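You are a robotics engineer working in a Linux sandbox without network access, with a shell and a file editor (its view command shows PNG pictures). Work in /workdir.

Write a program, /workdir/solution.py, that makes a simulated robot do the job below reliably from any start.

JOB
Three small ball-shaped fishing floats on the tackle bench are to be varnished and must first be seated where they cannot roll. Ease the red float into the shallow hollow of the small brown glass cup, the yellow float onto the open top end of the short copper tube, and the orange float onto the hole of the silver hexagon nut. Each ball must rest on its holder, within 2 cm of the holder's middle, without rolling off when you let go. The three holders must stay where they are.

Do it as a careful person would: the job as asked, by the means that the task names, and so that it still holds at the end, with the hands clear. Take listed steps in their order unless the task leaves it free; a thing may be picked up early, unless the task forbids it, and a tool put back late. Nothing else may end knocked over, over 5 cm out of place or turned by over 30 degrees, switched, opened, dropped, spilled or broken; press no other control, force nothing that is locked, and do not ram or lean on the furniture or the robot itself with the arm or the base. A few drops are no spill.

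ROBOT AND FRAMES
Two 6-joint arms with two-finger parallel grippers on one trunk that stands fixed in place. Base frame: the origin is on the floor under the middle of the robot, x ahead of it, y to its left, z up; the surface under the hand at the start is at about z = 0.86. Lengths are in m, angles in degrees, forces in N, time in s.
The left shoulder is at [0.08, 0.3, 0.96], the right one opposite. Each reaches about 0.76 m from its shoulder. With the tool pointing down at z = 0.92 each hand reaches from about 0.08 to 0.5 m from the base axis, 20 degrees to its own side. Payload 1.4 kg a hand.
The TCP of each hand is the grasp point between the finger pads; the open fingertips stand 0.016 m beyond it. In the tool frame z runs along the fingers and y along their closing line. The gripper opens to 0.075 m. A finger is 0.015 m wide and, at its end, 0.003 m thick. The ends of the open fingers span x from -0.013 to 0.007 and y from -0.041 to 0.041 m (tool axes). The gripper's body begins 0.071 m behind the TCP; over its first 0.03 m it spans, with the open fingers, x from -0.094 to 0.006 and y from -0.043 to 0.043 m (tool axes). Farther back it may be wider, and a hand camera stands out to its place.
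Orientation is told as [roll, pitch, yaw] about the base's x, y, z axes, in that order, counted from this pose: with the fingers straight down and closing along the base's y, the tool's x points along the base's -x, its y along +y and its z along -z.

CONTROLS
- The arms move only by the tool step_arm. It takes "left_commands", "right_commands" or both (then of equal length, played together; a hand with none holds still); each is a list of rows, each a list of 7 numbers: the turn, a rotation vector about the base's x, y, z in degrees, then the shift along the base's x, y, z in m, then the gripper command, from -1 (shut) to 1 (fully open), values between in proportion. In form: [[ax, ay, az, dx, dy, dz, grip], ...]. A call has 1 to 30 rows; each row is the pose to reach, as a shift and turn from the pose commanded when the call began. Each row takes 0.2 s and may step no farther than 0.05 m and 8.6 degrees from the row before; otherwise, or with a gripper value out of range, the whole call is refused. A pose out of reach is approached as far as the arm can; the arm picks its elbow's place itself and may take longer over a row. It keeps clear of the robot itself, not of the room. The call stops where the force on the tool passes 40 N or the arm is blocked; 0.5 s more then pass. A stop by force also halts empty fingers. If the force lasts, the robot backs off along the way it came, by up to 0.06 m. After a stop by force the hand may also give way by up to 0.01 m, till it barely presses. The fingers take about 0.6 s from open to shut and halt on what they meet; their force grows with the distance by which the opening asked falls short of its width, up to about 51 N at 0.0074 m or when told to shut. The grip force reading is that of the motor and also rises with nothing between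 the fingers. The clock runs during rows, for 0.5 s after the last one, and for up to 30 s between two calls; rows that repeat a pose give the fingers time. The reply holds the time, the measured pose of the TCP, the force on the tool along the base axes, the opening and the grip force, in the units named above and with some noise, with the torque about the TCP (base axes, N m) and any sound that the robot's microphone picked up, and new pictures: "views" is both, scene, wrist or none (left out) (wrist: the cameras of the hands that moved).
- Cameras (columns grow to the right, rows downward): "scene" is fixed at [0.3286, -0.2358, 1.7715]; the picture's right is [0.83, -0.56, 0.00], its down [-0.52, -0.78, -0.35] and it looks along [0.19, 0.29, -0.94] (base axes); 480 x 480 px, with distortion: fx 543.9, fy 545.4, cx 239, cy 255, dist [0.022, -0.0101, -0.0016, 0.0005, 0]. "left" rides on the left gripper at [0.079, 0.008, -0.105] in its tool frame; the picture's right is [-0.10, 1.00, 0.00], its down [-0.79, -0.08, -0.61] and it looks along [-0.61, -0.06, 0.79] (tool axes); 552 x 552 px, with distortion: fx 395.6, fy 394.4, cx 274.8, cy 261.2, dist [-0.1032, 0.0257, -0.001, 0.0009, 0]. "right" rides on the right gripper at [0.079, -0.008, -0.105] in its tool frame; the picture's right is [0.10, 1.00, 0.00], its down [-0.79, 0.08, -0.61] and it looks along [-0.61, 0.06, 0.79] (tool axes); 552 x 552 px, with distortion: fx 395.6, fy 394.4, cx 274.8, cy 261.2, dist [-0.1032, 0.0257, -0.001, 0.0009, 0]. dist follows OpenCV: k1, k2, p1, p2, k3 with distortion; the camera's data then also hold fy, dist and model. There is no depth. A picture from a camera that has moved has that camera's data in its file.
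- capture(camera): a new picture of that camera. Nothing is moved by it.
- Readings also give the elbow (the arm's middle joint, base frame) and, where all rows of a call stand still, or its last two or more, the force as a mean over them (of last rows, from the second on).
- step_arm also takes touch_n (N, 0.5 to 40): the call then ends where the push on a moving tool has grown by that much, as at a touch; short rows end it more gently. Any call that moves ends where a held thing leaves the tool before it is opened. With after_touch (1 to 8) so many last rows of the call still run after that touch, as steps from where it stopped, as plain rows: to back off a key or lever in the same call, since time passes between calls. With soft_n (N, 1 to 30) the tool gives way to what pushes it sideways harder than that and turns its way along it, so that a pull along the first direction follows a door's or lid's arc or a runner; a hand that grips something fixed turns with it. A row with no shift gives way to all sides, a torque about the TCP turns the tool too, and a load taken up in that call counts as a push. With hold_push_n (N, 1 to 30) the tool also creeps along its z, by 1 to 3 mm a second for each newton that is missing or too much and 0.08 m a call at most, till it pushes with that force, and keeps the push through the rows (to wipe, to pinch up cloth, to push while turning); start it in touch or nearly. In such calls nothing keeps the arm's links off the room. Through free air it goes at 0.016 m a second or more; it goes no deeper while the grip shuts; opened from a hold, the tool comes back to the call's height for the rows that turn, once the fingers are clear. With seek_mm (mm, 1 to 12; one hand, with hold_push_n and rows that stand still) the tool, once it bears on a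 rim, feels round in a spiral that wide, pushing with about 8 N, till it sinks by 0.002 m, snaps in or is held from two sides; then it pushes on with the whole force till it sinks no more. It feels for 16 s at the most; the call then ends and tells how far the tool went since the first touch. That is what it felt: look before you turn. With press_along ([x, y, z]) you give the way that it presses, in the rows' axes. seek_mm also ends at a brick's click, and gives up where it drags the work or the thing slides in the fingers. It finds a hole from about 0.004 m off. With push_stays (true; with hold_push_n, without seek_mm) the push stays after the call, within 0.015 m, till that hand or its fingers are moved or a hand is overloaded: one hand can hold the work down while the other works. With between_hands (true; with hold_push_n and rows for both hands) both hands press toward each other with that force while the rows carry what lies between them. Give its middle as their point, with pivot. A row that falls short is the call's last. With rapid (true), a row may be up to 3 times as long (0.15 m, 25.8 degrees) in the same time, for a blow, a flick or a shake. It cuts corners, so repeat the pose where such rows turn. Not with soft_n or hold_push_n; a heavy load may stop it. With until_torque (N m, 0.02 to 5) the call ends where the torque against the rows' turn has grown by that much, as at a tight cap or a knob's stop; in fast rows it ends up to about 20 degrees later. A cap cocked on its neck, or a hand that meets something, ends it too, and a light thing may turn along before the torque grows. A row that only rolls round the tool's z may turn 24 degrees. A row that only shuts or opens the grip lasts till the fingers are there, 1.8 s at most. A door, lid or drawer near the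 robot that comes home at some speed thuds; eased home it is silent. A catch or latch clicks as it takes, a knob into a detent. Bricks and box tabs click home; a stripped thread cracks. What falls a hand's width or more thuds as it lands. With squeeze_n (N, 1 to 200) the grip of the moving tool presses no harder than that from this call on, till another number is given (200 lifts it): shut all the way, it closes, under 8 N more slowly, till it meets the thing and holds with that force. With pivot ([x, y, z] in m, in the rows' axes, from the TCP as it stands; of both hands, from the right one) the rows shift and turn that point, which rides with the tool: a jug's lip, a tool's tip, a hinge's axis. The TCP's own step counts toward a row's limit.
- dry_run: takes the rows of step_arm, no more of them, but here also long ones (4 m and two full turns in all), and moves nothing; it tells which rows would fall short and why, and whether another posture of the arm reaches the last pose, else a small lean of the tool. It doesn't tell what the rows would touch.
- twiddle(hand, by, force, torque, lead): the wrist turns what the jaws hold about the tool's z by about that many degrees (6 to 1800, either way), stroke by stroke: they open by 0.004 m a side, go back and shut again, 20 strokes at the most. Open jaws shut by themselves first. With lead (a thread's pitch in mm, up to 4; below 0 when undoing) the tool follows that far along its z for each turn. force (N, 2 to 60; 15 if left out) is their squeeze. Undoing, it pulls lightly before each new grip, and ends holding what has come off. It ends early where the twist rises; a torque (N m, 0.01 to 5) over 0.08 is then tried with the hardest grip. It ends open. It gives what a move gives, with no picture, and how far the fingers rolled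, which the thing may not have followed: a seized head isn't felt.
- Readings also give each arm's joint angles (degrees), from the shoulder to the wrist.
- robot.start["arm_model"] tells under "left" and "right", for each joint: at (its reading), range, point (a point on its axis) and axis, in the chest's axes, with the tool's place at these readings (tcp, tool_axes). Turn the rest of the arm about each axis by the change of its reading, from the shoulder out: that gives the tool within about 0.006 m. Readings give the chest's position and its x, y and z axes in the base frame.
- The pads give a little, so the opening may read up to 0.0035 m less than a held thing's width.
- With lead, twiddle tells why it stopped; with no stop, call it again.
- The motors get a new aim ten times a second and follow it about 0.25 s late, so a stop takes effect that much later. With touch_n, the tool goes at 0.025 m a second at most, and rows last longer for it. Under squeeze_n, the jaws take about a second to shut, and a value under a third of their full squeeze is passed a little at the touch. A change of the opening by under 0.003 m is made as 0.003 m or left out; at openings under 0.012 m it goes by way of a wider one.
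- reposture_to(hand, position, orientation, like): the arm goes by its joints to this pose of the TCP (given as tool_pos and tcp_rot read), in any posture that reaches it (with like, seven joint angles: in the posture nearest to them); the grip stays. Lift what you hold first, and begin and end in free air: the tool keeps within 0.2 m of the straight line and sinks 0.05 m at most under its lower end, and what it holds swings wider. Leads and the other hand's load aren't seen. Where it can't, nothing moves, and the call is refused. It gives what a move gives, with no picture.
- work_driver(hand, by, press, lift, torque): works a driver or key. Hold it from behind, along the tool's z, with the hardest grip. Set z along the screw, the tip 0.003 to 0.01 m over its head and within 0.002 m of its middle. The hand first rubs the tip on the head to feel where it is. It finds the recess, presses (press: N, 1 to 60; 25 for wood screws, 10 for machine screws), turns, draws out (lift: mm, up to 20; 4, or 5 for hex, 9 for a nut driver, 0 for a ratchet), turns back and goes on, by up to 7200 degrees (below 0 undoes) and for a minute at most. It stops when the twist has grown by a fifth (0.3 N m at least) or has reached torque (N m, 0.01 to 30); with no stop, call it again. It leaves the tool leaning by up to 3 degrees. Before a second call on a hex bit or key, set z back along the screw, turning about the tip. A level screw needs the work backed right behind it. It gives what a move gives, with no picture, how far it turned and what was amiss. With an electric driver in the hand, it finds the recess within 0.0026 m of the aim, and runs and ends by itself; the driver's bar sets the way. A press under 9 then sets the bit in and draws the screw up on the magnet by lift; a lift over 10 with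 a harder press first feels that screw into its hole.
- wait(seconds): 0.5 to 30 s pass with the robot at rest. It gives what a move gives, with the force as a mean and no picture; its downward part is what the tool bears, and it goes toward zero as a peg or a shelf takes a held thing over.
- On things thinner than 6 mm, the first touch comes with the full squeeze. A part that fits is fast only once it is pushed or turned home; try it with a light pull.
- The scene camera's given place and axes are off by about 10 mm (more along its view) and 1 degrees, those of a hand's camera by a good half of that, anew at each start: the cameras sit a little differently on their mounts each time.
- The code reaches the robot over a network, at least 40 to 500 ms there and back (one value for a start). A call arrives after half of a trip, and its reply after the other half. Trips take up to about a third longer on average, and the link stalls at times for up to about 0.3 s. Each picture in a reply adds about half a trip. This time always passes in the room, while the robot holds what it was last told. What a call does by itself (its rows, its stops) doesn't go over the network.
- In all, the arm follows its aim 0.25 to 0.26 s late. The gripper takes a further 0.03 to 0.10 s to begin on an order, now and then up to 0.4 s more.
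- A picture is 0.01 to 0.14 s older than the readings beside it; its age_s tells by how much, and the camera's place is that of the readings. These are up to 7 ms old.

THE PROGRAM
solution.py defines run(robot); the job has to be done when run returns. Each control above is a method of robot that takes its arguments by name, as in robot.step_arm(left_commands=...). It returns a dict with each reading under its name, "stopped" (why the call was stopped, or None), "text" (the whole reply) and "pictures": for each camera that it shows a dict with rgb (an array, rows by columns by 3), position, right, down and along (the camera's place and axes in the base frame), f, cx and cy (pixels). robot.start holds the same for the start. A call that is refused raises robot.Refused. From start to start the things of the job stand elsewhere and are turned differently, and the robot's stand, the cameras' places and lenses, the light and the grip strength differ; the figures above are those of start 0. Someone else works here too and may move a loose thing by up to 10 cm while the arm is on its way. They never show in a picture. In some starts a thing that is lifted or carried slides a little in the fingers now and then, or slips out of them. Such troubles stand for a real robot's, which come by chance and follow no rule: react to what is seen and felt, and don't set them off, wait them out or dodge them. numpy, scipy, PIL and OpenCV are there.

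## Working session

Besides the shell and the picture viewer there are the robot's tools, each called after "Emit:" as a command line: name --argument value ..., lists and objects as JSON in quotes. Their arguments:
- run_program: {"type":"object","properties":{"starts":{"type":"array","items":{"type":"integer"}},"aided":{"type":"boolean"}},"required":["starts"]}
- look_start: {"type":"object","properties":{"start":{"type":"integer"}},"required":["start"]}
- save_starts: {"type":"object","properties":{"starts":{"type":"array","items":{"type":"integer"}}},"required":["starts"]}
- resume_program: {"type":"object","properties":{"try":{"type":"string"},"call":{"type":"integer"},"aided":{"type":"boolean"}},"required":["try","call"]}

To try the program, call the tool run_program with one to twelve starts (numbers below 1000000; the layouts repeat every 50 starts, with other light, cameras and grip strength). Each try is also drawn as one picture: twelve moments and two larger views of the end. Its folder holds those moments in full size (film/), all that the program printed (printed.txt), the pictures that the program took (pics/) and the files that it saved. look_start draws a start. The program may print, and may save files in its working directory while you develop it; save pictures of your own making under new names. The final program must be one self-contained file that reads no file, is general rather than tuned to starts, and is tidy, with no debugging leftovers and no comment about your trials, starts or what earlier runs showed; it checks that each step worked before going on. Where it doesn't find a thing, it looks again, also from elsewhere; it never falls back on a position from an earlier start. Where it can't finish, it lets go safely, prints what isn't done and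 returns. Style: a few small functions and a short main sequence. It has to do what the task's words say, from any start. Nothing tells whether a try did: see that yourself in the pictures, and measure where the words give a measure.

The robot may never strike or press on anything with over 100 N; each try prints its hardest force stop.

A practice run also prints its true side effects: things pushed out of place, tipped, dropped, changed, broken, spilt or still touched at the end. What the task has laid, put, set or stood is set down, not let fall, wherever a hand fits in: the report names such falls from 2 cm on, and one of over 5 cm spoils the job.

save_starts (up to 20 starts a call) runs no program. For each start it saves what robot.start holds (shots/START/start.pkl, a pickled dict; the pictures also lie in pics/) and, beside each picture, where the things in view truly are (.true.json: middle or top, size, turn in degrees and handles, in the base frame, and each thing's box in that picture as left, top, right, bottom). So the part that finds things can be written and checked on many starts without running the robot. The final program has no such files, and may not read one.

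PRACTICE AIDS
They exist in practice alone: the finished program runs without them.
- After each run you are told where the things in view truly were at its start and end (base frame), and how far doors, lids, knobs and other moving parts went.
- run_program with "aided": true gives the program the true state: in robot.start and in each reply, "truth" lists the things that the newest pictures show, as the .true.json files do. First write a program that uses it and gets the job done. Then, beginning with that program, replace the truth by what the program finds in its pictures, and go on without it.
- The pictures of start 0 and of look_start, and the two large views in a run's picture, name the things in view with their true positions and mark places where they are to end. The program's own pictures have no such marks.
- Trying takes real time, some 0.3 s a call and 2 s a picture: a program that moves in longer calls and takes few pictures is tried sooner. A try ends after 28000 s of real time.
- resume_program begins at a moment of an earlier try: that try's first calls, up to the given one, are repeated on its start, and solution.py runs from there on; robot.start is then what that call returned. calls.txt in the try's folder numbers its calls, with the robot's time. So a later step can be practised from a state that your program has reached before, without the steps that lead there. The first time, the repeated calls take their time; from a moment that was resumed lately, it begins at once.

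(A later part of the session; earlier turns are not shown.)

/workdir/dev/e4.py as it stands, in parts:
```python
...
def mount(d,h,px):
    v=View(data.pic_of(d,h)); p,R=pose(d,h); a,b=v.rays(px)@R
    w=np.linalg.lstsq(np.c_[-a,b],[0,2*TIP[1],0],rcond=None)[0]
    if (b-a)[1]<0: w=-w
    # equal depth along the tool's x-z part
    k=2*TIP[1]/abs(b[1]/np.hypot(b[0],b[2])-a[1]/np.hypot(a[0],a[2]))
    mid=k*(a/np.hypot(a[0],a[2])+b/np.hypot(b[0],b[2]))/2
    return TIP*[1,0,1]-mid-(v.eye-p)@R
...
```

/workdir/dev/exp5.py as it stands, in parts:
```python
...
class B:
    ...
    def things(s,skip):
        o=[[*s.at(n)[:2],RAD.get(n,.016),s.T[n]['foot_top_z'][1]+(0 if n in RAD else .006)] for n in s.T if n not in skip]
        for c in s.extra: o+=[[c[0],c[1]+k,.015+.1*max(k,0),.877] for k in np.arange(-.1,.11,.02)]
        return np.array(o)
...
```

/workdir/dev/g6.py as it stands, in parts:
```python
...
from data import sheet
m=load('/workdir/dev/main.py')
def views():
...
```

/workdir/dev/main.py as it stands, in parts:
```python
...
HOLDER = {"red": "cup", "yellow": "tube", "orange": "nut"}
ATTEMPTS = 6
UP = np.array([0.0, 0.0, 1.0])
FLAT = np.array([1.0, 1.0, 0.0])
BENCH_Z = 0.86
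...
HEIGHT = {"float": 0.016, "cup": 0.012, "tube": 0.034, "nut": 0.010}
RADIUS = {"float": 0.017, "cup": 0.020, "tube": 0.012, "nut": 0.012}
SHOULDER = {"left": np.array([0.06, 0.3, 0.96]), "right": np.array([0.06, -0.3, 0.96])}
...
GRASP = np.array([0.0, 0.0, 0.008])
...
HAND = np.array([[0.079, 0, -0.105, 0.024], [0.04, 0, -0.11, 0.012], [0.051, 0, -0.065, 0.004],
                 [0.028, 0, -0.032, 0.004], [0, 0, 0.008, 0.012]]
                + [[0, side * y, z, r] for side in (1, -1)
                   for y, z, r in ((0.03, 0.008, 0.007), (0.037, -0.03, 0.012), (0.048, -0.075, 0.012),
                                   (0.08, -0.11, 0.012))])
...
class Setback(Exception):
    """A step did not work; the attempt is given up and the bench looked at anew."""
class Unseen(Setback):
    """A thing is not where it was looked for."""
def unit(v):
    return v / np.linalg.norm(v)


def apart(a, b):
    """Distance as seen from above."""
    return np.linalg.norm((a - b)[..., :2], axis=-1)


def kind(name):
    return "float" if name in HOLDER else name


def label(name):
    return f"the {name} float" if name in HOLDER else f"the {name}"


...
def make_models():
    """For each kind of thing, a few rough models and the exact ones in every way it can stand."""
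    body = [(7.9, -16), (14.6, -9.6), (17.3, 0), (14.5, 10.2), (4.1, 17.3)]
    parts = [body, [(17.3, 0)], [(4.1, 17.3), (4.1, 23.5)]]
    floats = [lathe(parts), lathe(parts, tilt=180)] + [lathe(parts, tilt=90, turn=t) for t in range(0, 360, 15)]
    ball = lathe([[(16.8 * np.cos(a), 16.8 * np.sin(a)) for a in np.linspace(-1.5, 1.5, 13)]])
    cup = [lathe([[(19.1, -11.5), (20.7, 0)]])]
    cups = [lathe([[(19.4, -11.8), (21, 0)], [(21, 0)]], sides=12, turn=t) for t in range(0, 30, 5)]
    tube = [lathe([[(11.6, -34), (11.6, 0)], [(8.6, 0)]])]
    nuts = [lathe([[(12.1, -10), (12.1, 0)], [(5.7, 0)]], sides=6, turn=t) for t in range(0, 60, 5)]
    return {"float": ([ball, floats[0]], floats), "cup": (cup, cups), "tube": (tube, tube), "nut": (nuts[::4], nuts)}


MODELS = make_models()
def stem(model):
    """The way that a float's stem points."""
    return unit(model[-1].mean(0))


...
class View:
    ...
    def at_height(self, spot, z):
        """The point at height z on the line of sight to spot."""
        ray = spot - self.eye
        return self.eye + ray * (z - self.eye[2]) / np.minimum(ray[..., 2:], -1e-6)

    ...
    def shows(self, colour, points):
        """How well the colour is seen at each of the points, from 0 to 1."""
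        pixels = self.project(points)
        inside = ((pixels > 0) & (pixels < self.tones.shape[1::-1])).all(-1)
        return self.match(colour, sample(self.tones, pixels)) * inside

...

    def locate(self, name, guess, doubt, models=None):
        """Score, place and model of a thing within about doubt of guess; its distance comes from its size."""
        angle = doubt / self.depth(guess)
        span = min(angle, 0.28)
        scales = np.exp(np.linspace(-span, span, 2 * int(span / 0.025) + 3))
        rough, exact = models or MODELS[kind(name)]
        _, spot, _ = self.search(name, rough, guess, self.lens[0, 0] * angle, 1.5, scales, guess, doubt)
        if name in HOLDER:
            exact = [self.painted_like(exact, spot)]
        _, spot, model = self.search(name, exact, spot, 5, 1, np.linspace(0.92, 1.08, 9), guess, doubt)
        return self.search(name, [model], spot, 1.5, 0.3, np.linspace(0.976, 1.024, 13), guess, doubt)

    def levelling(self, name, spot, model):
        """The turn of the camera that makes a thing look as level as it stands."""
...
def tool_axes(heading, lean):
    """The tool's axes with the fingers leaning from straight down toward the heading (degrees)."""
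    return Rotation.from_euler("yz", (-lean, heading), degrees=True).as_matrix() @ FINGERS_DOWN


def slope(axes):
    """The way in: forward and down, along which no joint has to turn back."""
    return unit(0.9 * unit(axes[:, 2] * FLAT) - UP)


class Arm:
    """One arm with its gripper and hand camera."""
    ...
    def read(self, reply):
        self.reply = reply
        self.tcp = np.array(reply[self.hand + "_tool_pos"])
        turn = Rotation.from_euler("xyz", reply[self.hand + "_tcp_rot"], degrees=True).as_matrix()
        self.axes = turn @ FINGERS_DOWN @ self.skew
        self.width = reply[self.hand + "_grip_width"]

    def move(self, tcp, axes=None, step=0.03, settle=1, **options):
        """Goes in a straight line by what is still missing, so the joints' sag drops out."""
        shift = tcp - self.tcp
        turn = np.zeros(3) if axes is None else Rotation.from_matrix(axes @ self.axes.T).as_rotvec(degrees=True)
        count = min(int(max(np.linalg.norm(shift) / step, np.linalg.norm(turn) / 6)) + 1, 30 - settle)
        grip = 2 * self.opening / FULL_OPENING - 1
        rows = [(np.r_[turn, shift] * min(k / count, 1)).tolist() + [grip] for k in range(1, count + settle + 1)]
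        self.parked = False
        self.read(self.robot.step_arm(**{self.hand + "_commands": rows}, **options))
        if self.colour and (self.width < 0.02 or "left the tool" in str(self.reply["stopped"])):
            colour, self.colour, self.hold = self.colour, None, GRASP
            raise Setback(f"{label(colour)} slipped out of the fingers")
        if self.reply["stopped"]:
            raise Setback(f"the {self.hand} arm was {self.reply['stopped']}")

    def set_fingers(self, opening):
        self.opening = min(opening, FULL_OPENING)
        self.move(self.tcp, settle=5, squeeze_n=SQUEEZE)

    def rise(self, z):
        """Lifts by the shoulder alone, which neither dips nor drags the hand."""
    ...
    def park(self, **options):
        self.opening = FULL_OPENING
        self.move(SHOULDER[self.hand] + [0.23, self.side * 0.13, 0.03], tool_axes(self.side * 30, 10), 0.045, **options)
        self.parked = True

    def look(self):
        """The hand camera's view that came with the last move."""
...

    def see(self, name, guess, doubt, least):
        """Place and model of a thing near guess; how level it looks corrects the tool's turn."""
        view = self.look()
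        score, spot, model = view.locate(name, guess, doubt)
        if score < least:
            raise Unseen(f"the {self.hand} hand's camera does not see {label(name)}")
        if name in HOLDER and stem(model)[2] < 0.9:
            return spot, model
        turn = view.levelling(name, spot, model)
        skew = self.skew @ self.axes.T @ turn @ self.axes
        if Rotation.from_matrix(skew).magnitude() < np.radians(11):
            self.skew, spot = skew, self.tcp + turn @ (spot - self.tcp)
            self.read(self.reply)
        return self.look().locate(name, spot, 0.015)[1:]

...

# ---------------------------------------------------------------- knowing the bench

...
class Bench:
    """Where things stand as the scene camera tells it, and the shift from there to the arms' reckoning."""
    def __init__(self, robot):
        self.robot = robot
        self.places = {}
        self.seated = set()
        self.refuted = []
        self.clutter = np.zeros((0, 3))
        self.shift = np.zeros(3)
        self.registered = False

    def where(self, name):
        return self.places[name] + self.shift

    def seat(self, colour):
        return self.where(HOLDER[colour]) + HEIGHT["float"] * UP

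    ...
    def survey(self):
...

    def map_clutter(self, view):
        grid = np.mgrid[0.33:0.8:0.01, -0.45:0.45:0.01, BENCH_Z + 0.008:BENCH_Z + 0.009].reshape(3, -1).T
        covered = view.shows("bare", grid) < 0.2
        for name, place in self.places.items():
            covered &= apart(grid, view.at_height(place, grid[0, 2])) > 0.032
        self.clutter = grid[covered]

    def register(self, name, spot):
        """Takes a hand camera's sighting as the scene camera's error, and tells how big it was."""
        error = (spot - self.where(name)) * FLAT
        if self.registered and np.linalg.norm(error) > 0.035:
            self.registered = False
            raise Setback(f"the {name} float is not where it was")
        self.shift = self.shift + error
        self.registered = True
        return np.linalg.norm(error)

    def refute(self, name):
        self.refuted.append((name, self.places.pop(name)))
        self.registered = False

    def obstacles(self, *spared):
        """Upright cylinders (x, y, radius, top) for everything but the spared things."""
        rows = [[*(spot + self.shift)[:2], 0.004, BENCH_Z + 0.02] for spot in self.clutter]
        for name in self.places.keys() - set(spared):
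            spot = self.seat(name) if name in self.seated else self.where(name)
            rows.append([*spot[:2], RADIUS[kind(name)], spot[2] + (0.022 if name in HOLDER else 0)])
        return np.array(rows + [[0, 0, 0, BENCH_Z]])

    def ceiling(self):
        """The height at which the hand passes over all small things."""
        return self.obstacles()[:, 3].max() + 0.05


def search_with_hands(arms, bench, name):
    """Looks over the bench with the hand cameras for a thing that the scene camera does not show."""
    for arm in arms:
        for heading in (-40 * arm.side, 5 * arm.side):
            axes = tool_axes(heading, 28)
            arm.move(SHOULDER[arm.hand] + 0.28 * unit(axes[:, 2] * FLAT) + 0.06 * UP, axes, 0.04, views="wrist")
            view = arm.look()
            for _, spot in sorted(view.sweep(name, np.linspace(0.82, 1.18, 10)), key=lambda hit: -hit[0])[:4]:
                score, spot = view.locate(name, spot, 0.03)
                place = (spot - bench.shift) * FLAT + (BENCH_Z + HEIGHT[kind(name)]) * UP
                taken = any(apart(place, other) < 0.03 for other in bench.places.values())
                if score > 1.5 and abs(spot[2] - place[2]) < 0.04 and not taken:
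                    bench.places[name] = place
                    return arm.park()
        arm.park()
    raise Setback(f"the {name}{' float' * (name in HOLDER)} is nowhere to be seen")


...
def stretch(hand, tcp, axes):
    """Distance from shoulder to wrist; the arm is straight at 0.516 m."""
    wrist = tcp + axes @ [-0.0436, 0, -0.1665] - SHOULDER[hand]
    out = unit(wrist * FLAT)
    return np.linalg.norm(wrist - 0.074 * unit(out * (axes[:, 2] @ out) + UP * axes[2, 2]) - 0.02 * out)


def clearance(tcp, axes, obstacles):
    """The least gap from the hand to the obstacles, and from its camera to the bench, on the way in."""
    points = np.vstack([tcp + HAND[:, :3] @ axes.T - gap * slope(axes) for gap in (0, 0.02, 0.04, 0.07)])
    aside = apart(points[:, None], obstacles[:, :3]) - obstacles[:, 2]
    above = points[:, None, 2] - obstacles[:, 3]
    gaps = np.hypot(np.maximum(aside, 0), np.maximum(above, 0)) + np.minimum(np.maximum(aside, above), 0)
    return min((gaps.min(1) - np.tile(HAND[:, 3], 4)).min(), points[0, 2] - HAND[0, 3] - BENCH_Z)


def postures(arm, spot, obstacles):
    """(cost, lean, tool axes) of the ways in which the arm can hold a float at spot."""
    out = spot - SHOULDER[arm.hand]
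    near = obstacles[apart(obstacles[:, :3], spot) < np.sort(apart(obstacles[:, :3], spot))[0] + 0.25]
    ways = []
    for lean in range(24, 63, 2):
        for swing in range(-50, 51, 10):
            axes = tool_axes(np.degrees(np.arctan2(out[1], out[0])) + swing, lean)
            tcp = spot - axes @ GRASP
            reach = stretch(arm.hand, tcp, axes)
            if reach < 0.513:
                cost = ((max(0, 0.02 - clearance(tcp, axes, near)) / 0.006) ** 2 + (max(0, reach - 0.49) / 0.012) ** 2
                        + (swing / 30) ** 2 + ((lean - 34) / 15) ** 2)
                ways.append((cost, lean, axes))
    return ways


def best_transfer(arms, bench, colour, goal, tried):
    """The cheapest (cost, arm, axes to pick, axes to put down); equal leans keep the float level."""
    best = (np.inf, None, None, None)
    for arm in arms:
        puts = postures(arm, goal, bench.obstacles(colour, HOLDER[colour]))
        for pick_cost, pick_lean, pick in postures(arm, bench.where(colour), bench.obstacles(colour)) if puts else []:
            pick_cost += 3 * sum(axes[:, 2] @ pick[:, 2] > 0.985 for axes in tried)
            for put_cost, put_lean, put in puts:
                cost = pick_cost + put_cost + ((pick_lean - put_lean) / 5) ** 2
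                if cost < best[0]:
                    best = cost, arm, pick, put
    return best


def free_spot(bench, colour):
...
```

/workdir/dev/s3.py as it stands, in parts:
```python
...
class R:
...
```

```bash
cd /workdir && python - <<'E'
s=open('dev/main.py').read()
def rep(a,b,n=1):
    global s
    assert s.count(a)==n,(a,s.count(a))
    s=s.replace(a,b)
def between(a,b,new):
    global s
    i=s.index(a); j=s.index(b,i) if b else len(s); s=s[:i]+new+s[j:]

rep('''    body = [(7.9, -16), (14.6, -9.6), (17.3, 0), (14.5, 10.2), (4.1, 17.3)]
    parts = [body, [(17.3, 0)], [(4.1, 17.3), (4.1, 23.5)]]''','''    body = [(8, -16.1), (14.7, -9.7), (17.45, 0), (14.6, 10.3), (4.1, 17.5)]
    parts = [body, [(17.45, 0)], [(4.1, 17.5), (4.1, 23.7)]]''')
rep('def locate(self, name, guess, doubt, models=None):','def locate(self, name, guess, doubt, model=None):')
rep('rough, exact = models or MODELS[kind(name)]','rough, exact = MODELS[kind(name)] if model is None else ([model], [model])')
rep('''        self.read(self.robot.step_arm(**{self.hand + "_commands": rows}, **options))
''','''        try:
            self.read(self.robot.step_arm(**{self.hand + "_commands": rows}, **options))
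        except self.robot.Refused as refusal:
            raise Setback(f"a move of the {self.hand} arm was refused: {refusal}")
''')
between('    def see(self','# ---------------------------------------------------------------- knowing','''    def see(self, name, guess, doubt, least, known=None):
        """Place and model of a thing near guess; how level it looks corrects the tool's turn."""
        view = self.look()
        score, spot, model = view.locate(name, guess, doubt, known)
        if score < least:
            raise Unseen(f"the {self.hand} hand's camera does not see {label(name)}")
        if name in HOLDER and stem(model)[2] < 0.9:
            return spot, model
        turn = view.levelling(name, spot, model)
        skew = self.skew @ self.axes.T @ turn @ self.axes
        if Rotation.from_matrix(skew).magnitude() < np.radians(11):
            self.skew, spot = skew, self.tcp + turn @ (spot - self.tcp)
            self.read(self.reply)
        return self.look().locate(name, spot, 0.015, known)[1:]

    def track_float(self):
        """Follows the float's sliding in the fingers; its distance from the camera is trusted less."""
        view, expected = self.look(), self.tcp + self.axes @ self.hold
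        score, spot, _ = view.locate(self.colour, expected, 0.014, [part @ self.axes.T for part in self.model])
        if score > 0.8:
            change, sight = spot - expected, unit(spot - view.eye)
            self.hold = self.hold + (change - 0.6 * sight * (change @ sight)) @ self.axes


''')
rep('''        self.seated = set()
        self.refuted = []''','''        self.stems = dict.fromkeys(HOLDER, UP)
        self.seated = set()
        self.refuted = []''')
rep('''        return self.where(HOLDER[colour]) + HEIGHT["float"] * UP''','''        return self.places[HOLDER[colour]] + HEIGHT["float"] * UP''')
between('    def map_clutter(','def search_with_hands','''    def map_clutter(self, view):
        """Marks what is not bare wood, but for the job's things and the floor in front of the bench."""
        grid = np.moveaxis(np.mgrid[0.33:0.8:0.01, -0.45:0.45:0.01, BENCH_Z + 0.008:BENCH_Z + 0.009][..., 0], 0, -1)
        covered = view.shows("bare", grid) < 0.2
        covered[:np.argmax(covered[:, 25:65].mean(1) < 0.3) + 2] = False
        for place in self.places.values():
            covered &= apart(grid, view.at_height(place, BENCH_Z + 0.008)) > 0.032
        self.clutter = grid[covered]

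    def register(self, name, spot):
        """Takes a hand camera's sighting as the measure of the shift, unless the thing has been moved."""
        if self.registered and apart(spot, self.where(name)) > 0.035:
            self.registered = False
            raise Setback(f"{label(name)} is not where it was")
        self.shift, self.registered = spot - self.places[name], True

    def refute(self, name):
        self.refuted.append((name, self.places.pop(name)))
        self.registered = False

    def obstacles(self, *spared):
        """Upright cylinders (x, y, radius, top) for everything but the spared things."""
        rows = [[*place[:2], 0.004, BENCH_Z + 0.02] for place in self.clutter]
        for name in self.places.keys() - set(spared):
            place = self.seat(name) if name in self.seated and HOLDER[name] in self.places else self.places[name]
            rows.append([*place[:2], RADIUS[kind(name)], place[2] + (0.022 if name in HOLDER else 0)])
        return np.array(rows + [[0, 0, 0, BENCH_Z]])

    def ceiling(self):
        """The height at which the hand passes over all small things."""
        return self.obstacles()[:, 3].max() + self.shift[2] + 0.055


''')
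rep('''                score, spot = view.locate(name, spot, 0.03)''','''                score, spot, _ = view.locate(name, spot, 0.03)''')
rep('''    raise Setback(f"the {name}{' float' * (name in HOLDER)} is nowhere to be seen")''','''    raise Setback(f"{label(name)} is nowhere to be seen")''')
between('def clearance(',None,'''def clearance(tcp, axes, obstacles):
    """The least gap from the hand to the obstacles on the way in."""
    points = np.vstack([tcp + HAND[:, :3] @ axes.T - gap * slope(axes) for gap in (0, 0.02, 0.04, 0.07)])
    aside = apart(points[:, None], obstacles[:, :3]) - obstacles[:, 2]
    above = points[:, None, 2] - obstacles[:, 3]
    gaps = np.hypot(np.maximum(aside, 0), np.maximum(above, 0)) + np.minimum(np.maximum(aside, above), 0)
    return (gaps.min(1) - np.tile(HAND[:, 3], 4)).min()


def postures(arm, bench, place, obstacles, tried):
    """(cost, lean, tool axes) of the ways in which the arm can hold a float at that place."""
    out = place + bench.shift - SHOULDER[arm.hand]
    distances = apart(obstacles[:, :3], place)
    near = obstacles[distances < distances.min() + 0.25]
    ways = []
    for lean in range(24, 63, 2):
        for swing in range(-50, 51, 10):
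            axes = tool_axes(np.degrees(np.arctan2(out[1], out[0])) + swing, lean)
            tcp = place - axes @ GRASP
            reach = stretch(arm.hand, tcp + bench.shift, axes @ arm.skew.T)
            under_camera = tcp[2] + axes[2] @ HAND[0, :3] - HAND[0, 3] - BENCH_Z
            if reach < 0.513 and under_camera > -0.003:
                gap = min(clearance(tcp, axes, near), under_camera)
                cost = ((max(0, 0.02 - gap) / 0.006) ** 2 + (max(0, reach - 0.49) / 0.012) ** 2 + (swing / 30) ** 2
                        + ((lean - 34) / 15) ** 2 + 3 * sum(other[:, 2] @ axes[:, 2] > 0.985 for other in tried))
                ways.append((cost, lean, axes))
    return ways


def best_transfer(arms, bench, colour, goal, tried):
    """The cheapest (cost, arm, axes to pick, axes to put down).

    A float that lies on its side is gripped along or across its stem; equal leans keep any float level.
    """
    best = (np.inf, None, None, None)
    for arm in arms:
        puts = postures(arm, bench, goal, bench.obstacles(colour, HOLDER[colour]), tried)
        picks = postures(arm, bench, bench.places[colour], bench.obstacles(colour), tried) if puts else []
        for pick_cost, pick_lean, pick in picks:
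            pick_cost += 40 * ((bench.stems[colour] @ pick[:, 1]) * np.cross(bench.stems[colour], pick[:, 1])[2]) ** 2
            for put_cost, put_lean, put in puts:
                cost = pick_cost + put_cost + ((pick_lean - put_lean) / 3) ** 2
                if cost < best[0]:
                    best = cost, arm, pick, put
    return best


def free_place(bench):
    """The place in the middle of the bench, where both arms reach, that is farthest from other things."""
    places = np.mgrid[0.43:0.5:0.02, -0.1:0.11:0.02, BENCH_Z + HEIGHT["float"]:BENCH_Z + 0.02].reshape(3, -1).T
    return places[apart(places[:, None], bench.obstacles()[:, :3]).min(1).argmax()]


def plan(arms, bench, colour, tried):
    """(arm, axes to pick, axes to put down, stopover); a stopover hands the float over to the other arm."""
    cost, *direct = best_transfer(arms, bench, colour, bench.seat(colour), tried)
    if cost > 30:
        stopover = free_place(bench)
        relay_cost, *relay = best_transfer(arms, bench, colour, stopover, tried)
        if relay_cost + 25 < cost and apart(stopover, bench.places[colour]) > 0.12:
            return *relay, stopover
    if cost == np.inf:
        raise Setback(f"{label(colour)} or its holder is out of reach")
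    return *direct, None


# ---------------------------------------------------------------- steps

def stand_off(arm, bench, spot, axes):
    """Brings the hand behind and above spot, from where its camera sees it."""
    back = 0.06 + 0.002 * (np.degrees(np.arccos(-axes[2, 2])) - 30)
    tcp = spot - axes @ arm.hold - back * unit(axes[:, 2] * FLAT) + 0.08 * UP
    tcp[2] = max(tcp[2], bench.ceiling())
    arm.move(tcp, axes, 0.025 if arm.colour else 0.04, views="wrist")


def sight(arm, bench, name):
    """Finds a thing with the hand camera near where the scene camera showed it."""
    try:
        return arm.see(name, bench.where(name), 0.055, 1.2)
    except Unseen:
        bench.refute(name)
        raise


def veered(way, spot, hand):
    """The way in, made slant enough for the arm's first joint to take up its play."""
    aside = unit(np.cross(UP, spot - SHOULDER[hand]))
    return way + aside * np.copysign(max(0, 0.16 - abs(way @ aside)), way @ aside)


def close_in(arm, name, spot, axes, above=0, known=None):
    """Steps down the slope, aiming anew each time, till the grasp point is that far above the thing."""
    def missing():
        return spot + above - arm.axes @ arm.hold - arm.tcp

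    way = veered(slope(axes), spot, arm.hand) if arm.colour else slope(axes)
    for gap, turn, doubt, least in ((0.085, axes, 0.03, 1.0), (0.042, None, 0.018, 1.0), (0.019, None, 0.011, 0.7)):
        arm.move(arm.tcp + missing() - gap * way, turn, 0.015, views="wrist")
        spot, _ = arm.see(name, spot, doubt, least, known)
        if arm.colour:
            arm.track_float()
    if np.linalg.norm(missing() - gap * way) > 0.015:
        raise Setback(f"the {arm.hand} hand did not line up with {label(name)}")
    arm.move(arm.tcp + missing() - 0.007 * way, step=0.01, views="wrist")
    if arm.colour:
        arm.track_float()
    for _ in range(2):
        arm.move(arm.tcp + missing(), step=0.005, views="wrist")
        if np.linalg.norm(missing()) < 0.003:
            break
    if np.linalg.norm(missing()) > 0.008:
        raise Setback(f"the {arm.hand} hand did not get to {label(name)}")
    return spot


def pick_up(arm, bench, colour, spot, model, axes):
    """Grasps the float and lifts it; returns which way is up for it, in the tool frame."""
    arm.opening = 0.058
    spot, _ = arm.see(colour, close_in(arm, colour, spot, axes, known=model), 0.012, 0.8, model)
    if np.linalg.norm(spot - arm.tcp - arm.axes @ GRASP) > 0.011:
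        raise Setback(f"{label(colour)} is not between the fingers")
    bench.register(colour, spot)
    arm.set_fingers(0)
    if not 0.024 < arm.width < 0.038:
        raise Setback(f"the fingers have no square grip on {label(colour)}")
    arm.colour, arm.origin = colour, (spot, axes)
    arm.hold, arm.model = (spot - arm.tcp) @ arm.axes * [1, 0, 1], [part @ arm.axes for part in model]
    up = UP @ arm.axes
    arm.rise(bench.ceiling())
    return up


def let_go(arm):
    arm.colour, arm.hold = None, GRASP
    arm.set_fingers(max(arm.width + 0.022, 0.052))


def seat_float(arm, bench, axes, up):
    """Carries the float to its holder, eases its foot onto the holder's middle and lets go."""
    colour, holder, up = arm.colour, HOLDER[arm.colour], axes @ up
    stand_off(arm, bench, bench.seat(colour) + bench.shift, axes)
    spot, _ = sight(arm, bench, holder)
    close_in(arm, holder, spot, axes, HEIGHT["float"] * up + RADIUS["nut"] * apart(up, UP) * UP)
    let_go(arm)
    bench.places[colour] = bench.seat(colour)
    bench.seated.add(colour)


def set_down(arm, bench, spot, axes):
    """Stands the float on the bare bench."""
    arm.rise(bench.ceiling())
    stand_off(arm, bench, spot, axes)
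    for gap in (0.085, 0.04, 0.015, 0.005, 0):
        arm.move(spot - arm.axes @ arm.hold - gap * slope(axes), step=0.012)
    let_go(arm)


def clear_away(arm, bench):
    """Opens the hand and takes it up and out of the way."""
    if arm.opening < 0.04:
        let_go(arm)
    if not arm.parked:
        arm.rise(bench.ceiling())
        arm.park()


def worked(step, *arguments):
    try:
        step(*arguments)
        return True
    except Setback as setback:
        print(f"Setback: {setback}")
        return False


def withdraw(arm, bench):
    """Puts back what the hand still holds and clears it away."""
    for _ in range(2):
        if arm.colour:
            worked(set_down, arm, bench, *arm.origin)
    any(worked(clear_away, arm, bench) for _ in range(3))


def wake(arm):
    """Takes the arm out of the scene camera's view; on the way its own camera learns the fingertips."""
    arm.move(arm.tcp + 0.09 * UP, views="wrist")
    arm.look()
    arm.park(views="wrist")
    arm.look()


def transfer(arms, bench, colour, tried):
    """One attempt to bring a float to its holder; the plan is made again after the first close look."""
    for name in (colour, HOLDER[colour]):
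        if name not in bench.places:
            search_with_hands(arms, bench, name)
    for _ in range(2):
        arm, pick, put, stopover = plan(arms, bench, colour, tried)
        withdraw(arms[1 - arms.index(arm)], bench)
        stand_off(arm, bench, bench.where(colour), pick)
        spot, model = sight(arm, bench, colour)
        bench.register(colour, spot)
        bench.stems[colour] = stem(model)
    tried.append(pick)
    up = pick_up(arm, bench, colour, spot, model, pick)
    tried[-1] = put
    if stopover is None:
        seat_float(arm, bench, put, up)
    else:
        set_down(arm, bench, stopover + bench.shift, put)


def run(robot):
    arms, bench = [Arm(robot, hand) for hand in SHOULDER], Bench(robot)
    for arm in arms:
        worked(wake, arm)
    attempts, tried = dict.fromkeys(HOLDER, 0), {colour: [] for colour in HOLDER}
    while True:
        bench.survey()
        colour = next((c for c in HOLDER if c not in bench.seated and attempts[c] < ATTEMPTS), None)
        if colour is None:
            break
        attempts[colour] += 1
        worked(transfer, arms, bench, colour, tried[colour])
        for arm in arms:
            withdraw(arm, bench)
    for colour, holder in HOLDER.items():
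        print(f"The {colour} float {'rests' if colour in bench.seated else 'is NOT seated'} on the {holder}.")
''')
open('dev/main.py','w').write(s)
E
cat > dev/wrap.py <<'E'


# ---- practice-only logging
import pickle, sys
_run = run
_LOG, _OUT = [], []
def _note(*a): _LOG[-1][1].setdefault('notes', []).append(a)
class _Proxy:
    def __init__(s, r): s.r = r; s.Refused = r.Refused; s.start = r.start; s.keep('start', r.start)
    def keep(s, tag, rep):
        d = {k: v for k, v in rep.items() if k not in ('pictures', 'arm_model')}
        d['pictures'] = {c: dict(p, rgb=cv2.imencode('.png', p['rgb'])[1]) for c, p in (rep.get('pictures') or {}).items()}
        _LOG.append((tag, d)); return rep
    def __getattr__(s, n):
        def call(**kw):
            f = sys._getframe(1); names = []; loc = f.f_locals
            while f.f_code.co_name not in ('run',):
                if f.f_code.co_name not in ('worked', 'new', '<genexpr>', 'transfer', 'move'): names.append(f.f_code.co_name)
                f = f.f_back
            rep = s.keep('/'.join(names[::-1]), getattr(s.r, n)(**kw))
            h = 'left' if 'left_commands' in kw else 'right' if 'right_commands' in kw else None
            _LOG[-1][1]['hand'] = h
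            if h:
                a = loc['self']; _LOG[-1][1]['state'] = dict(aim=np.array(loc['tcp']), hold=a.hold.copy(), skew=a.skew.copy(), mount=a.mount.copy(), colour=a.colour)
                _OUT.append('%d %s %s %s miss %s w%.3f F%s %s' % (len(_LOG) - 1, _LOG[-1][0], h[0], rep[h + '_tool_pos'], np.round((rep[h + '_tool_pos'] - loc['tcp']) * 1000, 1), rep[h + '_grip_width'], rep[h + '_wrist_force'], rep['stopped'] or ''))
            return rep
        return call
def _spy(owner, name, show):
    old = getattr(owner, name) if owner else globals()[name]
    def new(*a, **k):
        r = old(*a, **k); t = show(r, *a)
        if t: _OUT.append('    ' + t)
        return r
    if owner: setattr(owner, name, new)
    else: globals()[name] = new
def _ang(R): return '(h%.0f l%.0f)' % (np.degrees(np.arctan2(R[1, 2], R[0, 2])), np.degrees(np.arccos(-R[2, 2]))) if R is not None else ''
def _loc(r, v, n, g, d, *a):
    _note('loc', n, r[0], r[1], v.eye.copy(), v.axes.copy(), np.array(g), d, r[2]); return 'locate %s %.2f moved %s' % (n, r[0], np.round((r[1] - g) * 1000, 1))
_spy(View, 'locate', _loc)
_spy(Bench, 'survey', lambda r, b: 'survey %s seated %s shift %s clutter %d' % ({n: p.round(3).tolist() for n, p in b.places.items()}, b.seated, b.shift.round(3), len(b.clutter)))
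_spy(Arm, 'see', lambda r, a, n, *x: 'skew %s mount %s %s' % (Rotation.from_matrix(a.skew).as_rotvec(degrees=True).round(1), np.round(a.mount * 1000, 1), stem(r[1]).round(2) if n in HOLDER else ''))
_spy(Arm, 'track_float', lambda r, a: 'hold %s' % np.round(a.hold * 1000, 1))
_spy(None, 'best_transfer', lambda r, *a: 'plan %s cost %.1f %s %s %s' % (a[2], r[0], r[1] and r[1].hand, _ang(r[2]), _ang(r[3])))
_print = print
def print(*a):
    _OUT.append('>> ' + ' '.join(map(str, a)))
    if 'rests' not in str(a): _print(*a)
def run(robot):
    try: _run(_Proxy(robot))
    finally:
        pickle.dump(_LOG, open('log.pkl', 'wb')); open('out.txt', 'w').write('\n'.join(_OUT))
E
cat > dev/x_creep.py <<'E'

_sf = Arm.set_fingers
def still(self, opening):
    self.move(self.tcp, settle=5)
    _sf(self, opening)
Arm.set_fingers = still
E
cat dev/main.py dev/wrap.py dev/x_creep.py > solution.py; python -c "import solution"; export OMP_NUM_THREADS=1; cat dev/s3.py | head -30
```

```text
from main import *
import main,cam,glob,data,sys,time
from multiprocessing import Pool
class R:
    def __init__(s,p): s.p=p
    def capture(s,camera): return {'pictures':{'scene':s.p}}
def one(s):
    st,T=cam.load(s); b=Bench(R(st['pictures']['scene'])); H=[]
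    old=main.assign
    def spy(h): H.extend(h); return old(h)
    main.assign=spy; b.survey(); main.assign=old
    E={n:b.places[n][:2]-T[n]['centre'][:2] for n in b.places}; m=np.median(list(E.values()),0)
    bad=[n for n in TINTS if n not in E or np.linalg.norm(E[n]-m)>.014]
    good={n:max([h[0] for h in H if h[1]==n and apart(h[2],np.array(T[n]['centre'])+[*m,0])<.014],default=0) for n in TINTS}
    fal={n:max([h[0] for h in H if h[1]==n and min(apart(h[2],np.array(t['centre'])+[*m,0]) for t in T.values())>.03],default=0) for n in TINTS}
    return s,bad,good,fal
if __name__=='__main__':
    cv2.setNumThreads(1); t=time.time()
    out=Pool(2).map(one,sorted(int(f.split('/')[-2]) for f in glob.glob('/workdir/shots/*/start.pkl')))
    print('bad',[(s,b) for s,b,_,_ in out if b],(time.time()-t)*2/len(out))
    for n in TINTS: print(n,'weak',sorted((round(float(g[n]),1),s) for s,_,g,_ in out)[:5],'false',sorted((round(float(f[n]),1),s) for s,_,_,f in out)[::-1][:5])
```

Emit:
run_program --starts '[3,1]' --aided true

```text
start 3: the program ran to its end; ended at 279 s after 103 calls; force stops 0; side effects: none; picture: runs/013_start3/film.png
truly, at the start (base frame, m): bobber middle [0.451, 0.014, 0.876], turned 16.0 degrees; copper coupler middle [0.707, 0.195, 0.877], turned -59.0 degrees; bobber middle [0.57, 0.056, 0.876], turned -122.0 degrees; caster cup middle [0.664, -0.086, 0.866], turned 159.0 degrees; bobber middle [0.575, -0.142, 0.876], turned -61.0 degrees; hex nut middle [0.697, -0.171, 0.865], turned -23.0 degrees; paint brush middle [0.48, 0.266, 0.868], turned 90.0 degrees; reel cloth middle [0.52, -0.36, 0.86], its own corners [[0.613, -0.457, 0.86], [0.606, -0.257, 0.86], [0.427, -0.263, 0.86], [0.434, -0.463, 0.86]], 100%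 lying open; sanding block middle [0.52, 0.486, 0.875], turned 90.0 degrees; middle top tackle chest drawer middle [0.665, 0.305, 0.702], slid to 0.0 (shut 0.0, open 0.385); varnish tin middle [0.73, -0.274, 0.895], turned 0.0 degrees; spooler crank middle [0.72, 0.366, 0.977], turned to 0.0 degrees (shut 0.0, open 360.0); right top tackle chest drawer middle [0.664, -0.109, 0.703], slid to 0.0 (shut 0.0, open 0.385)
truly, at the end (base frame, m): bobber middle [0.704, 0.195, 0.909], turned 10.0 degrees; copper coupler middle [0.707, 0.195, 0.877], turned -59.0 degrees; bobber middle [0.668, -0.086, 0.888], turned -157.0 degrees; caster cup middle [0.664, -0.086, 0.866], turned 159.0 degrees; bobber middle [0.698, -0.171, 0.886], turned -56.0 degrees; hex nut middle [0.697, -0.171, 0.865], turned -23.0 degrees; sanding block middle [0.52, 0.486, 0.875], turned 90.0 degrees; paint brush middle [0.48, 0.266, 0.868], turned 90.0 degrees; reel cloth middle [0.52, -0.36, 0.86], its own corners [[0.613, -0.457, 0.86], [0.606, -0.257, 0.86], [0.427, -0.263, 0.86], [0.434, -0.463, 0.86]], 100% lying open; dock sign middle [0.52, -0.73, 0.88], turned -90.0 degrees; spooler crank middle [0.72, 0.366, 0.977], turned to 0.0 degrees (shut 0.0, open 360.0)
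truly, parts that move: middle top tackle chest drawer slides from 0 (shut) to 385 (open) mm: 0 at the start, 0 to 0 on the way, 0 at the end; spooler crank turns from 0 (shut) to 360 (open) degrees: 0 at the start, 0 to 0 on the way, 0 at the end; right top tackle chest drawer slides from 0 (shut) to 385 (open) mm: 0 at the start, 0 to 0 on the way, 0 at the end; charger switch turns from 0 (shut) to 50 (open) degrees: -0 at the start, -0 to -0 on the way, -0 at the end; dock lamp switch turns from 0 (shut) to 50 (open) degrees: -0 at the start, -0 to -0 on the way, -0 at the end; right second tackle chest drawer slides from 0 (shut) to 385 (open) mm: 0 at the start, 0 to 0 on the way, 0 at the end; middle second tackle chest drawer slides from 0 (shut) to 385 (open) mm: 0 at the start, 0 to 0 on the way, 0 at the end
Setback: the yellow float slipped out of the fingers
Setback: the yellow float slipped out of the fingers

start 1: the program ran to its end; ended at 170 s after 82 calls; force stops 0; side effects: none; picture: runs/013_start1/film.png
truly, at the start (base frame, m): bobber middle [0.515, 0.087, 0.876], turned -12.0 degrees; copper coupler middle [0.657, 0.291, 0.877], turned 92.0 degrees; bobber middle [0.445, 0.121, 0.876], turned -45.0 degrees; caster cup middle [0.617, 0.091, 0.866], turned -109.0 degrees; bobber middle [0.479, -0.142, 0.876], turned 74.0 degrees; hex nut middle [0.569, -0.045, 0.865], turned -52.0 degrees; reel cloth middle [0.42, -0.31, 0.86], its own corners [[0.513, -0.407, 0.86], [0.506, -0.207, 0.86], [0.327, -0.213, 0.86], [0.334, -0.413, 0.86]], 100% lying open; paint brush middle [0.38, 0.337, 0.868], turned 90.0 degrees; varnish tin middle [0.63, -0.203, 0.895], turned 0.0 degrees; middle top tackle chest drawer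 middle [0.565, 0.355, 0.702], slid to 0.0 (shut 0.0, open 0.385); right top tackle chest drawer middle [0.564, -0.059, 0.703], slid to 0.0 (shut 0.0, open 0.385); spooler crank middle [0.62, 0.416, 0.977], turned to 0.0 degrees (shut 0.0, open 360.0); dock lamp switch middle [0.745, -0.303, 0.938], turned to -0.0 degrees (shut 0.0, open 50.0); dock lamp middle [0.771, -0.274, 1.0], turned -90.0 degrees; battery pack middle [0.77, -0.14, 0.905], turned 0.0 degrees
truly, at the end (base frame, m): bobber middle [0.659, 0.292, 0.91], turned 15.0 degrees; copper coupler middle [0.657, 0.291, 0.877], turned 92.0 degrees; bobber middle [0.621, 0.089, 0.888], turned -22.0 degrees; caster cup middle [0.617, 0.091, 0.866], turned -109.0 degrees; bobber middle [0.571, -0.043, 0.886], turned 79.0 degrees; paint brush middle [0.38, 0.337, 0.868], turned 90.0 degrees; reel cloth middle [0.42, -0.31, 0.86], its own corners [[0.513, -0.407, 0.86], [0.506, -0.207, 0.86], [0.327, -0.213, 0.86], [0.334, -0.413, 0.86]], 100% lying open; dock sign middle [0.42, -0.68, 0.88], turned -90.0 degrees; spooler crank middle [0.62, 0.416, 0.977], turned to 0.0 degrees (shut 0.0, open 360.0); aerator switch middle [0.66, -0.575, 0.891], turned to -0.0 degrees (shut 0.0, open 50.0); varnish tin middle [0.63, -0.203, 0.895], turned 0.0 degrees
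truly, parts that move: middle top tackle chest drawer slides from 0 (shut) to 385 (open) mm: 0 at the start, 0 to 0 on the way, 0 at the end; right top tackle chest drawer slides from 0 (shut) to 385 (open) mm: 0 at the start, 0 to 0 on the way, 0 at the end; spooler crank turns from 0 (shut) to 360 (open) degrees: 0 at the start, 0 to 0 on the way, 0 at the end; dock lamp switch turns from 0 (shut) to 50 (open) degrees: -0 at the start, -0 to -0 on the way, -0 at the end; aerator switch turns from 0 (shut) to 50 (open) degrees: -0 at the start, -0 to -0 on the way, -0 at the end; charger switch turns from 0 (shut) to 50 (open) degrees: -0 at the start, -0 to -0 on the way, -0 at the end; right second tackle chest drawer slides from 0 (shut) to 385 (open) mm: 0 at the start, 0 to 0 on the way, 0 at the end
Setback: the left hand's camera does not see the red float
```

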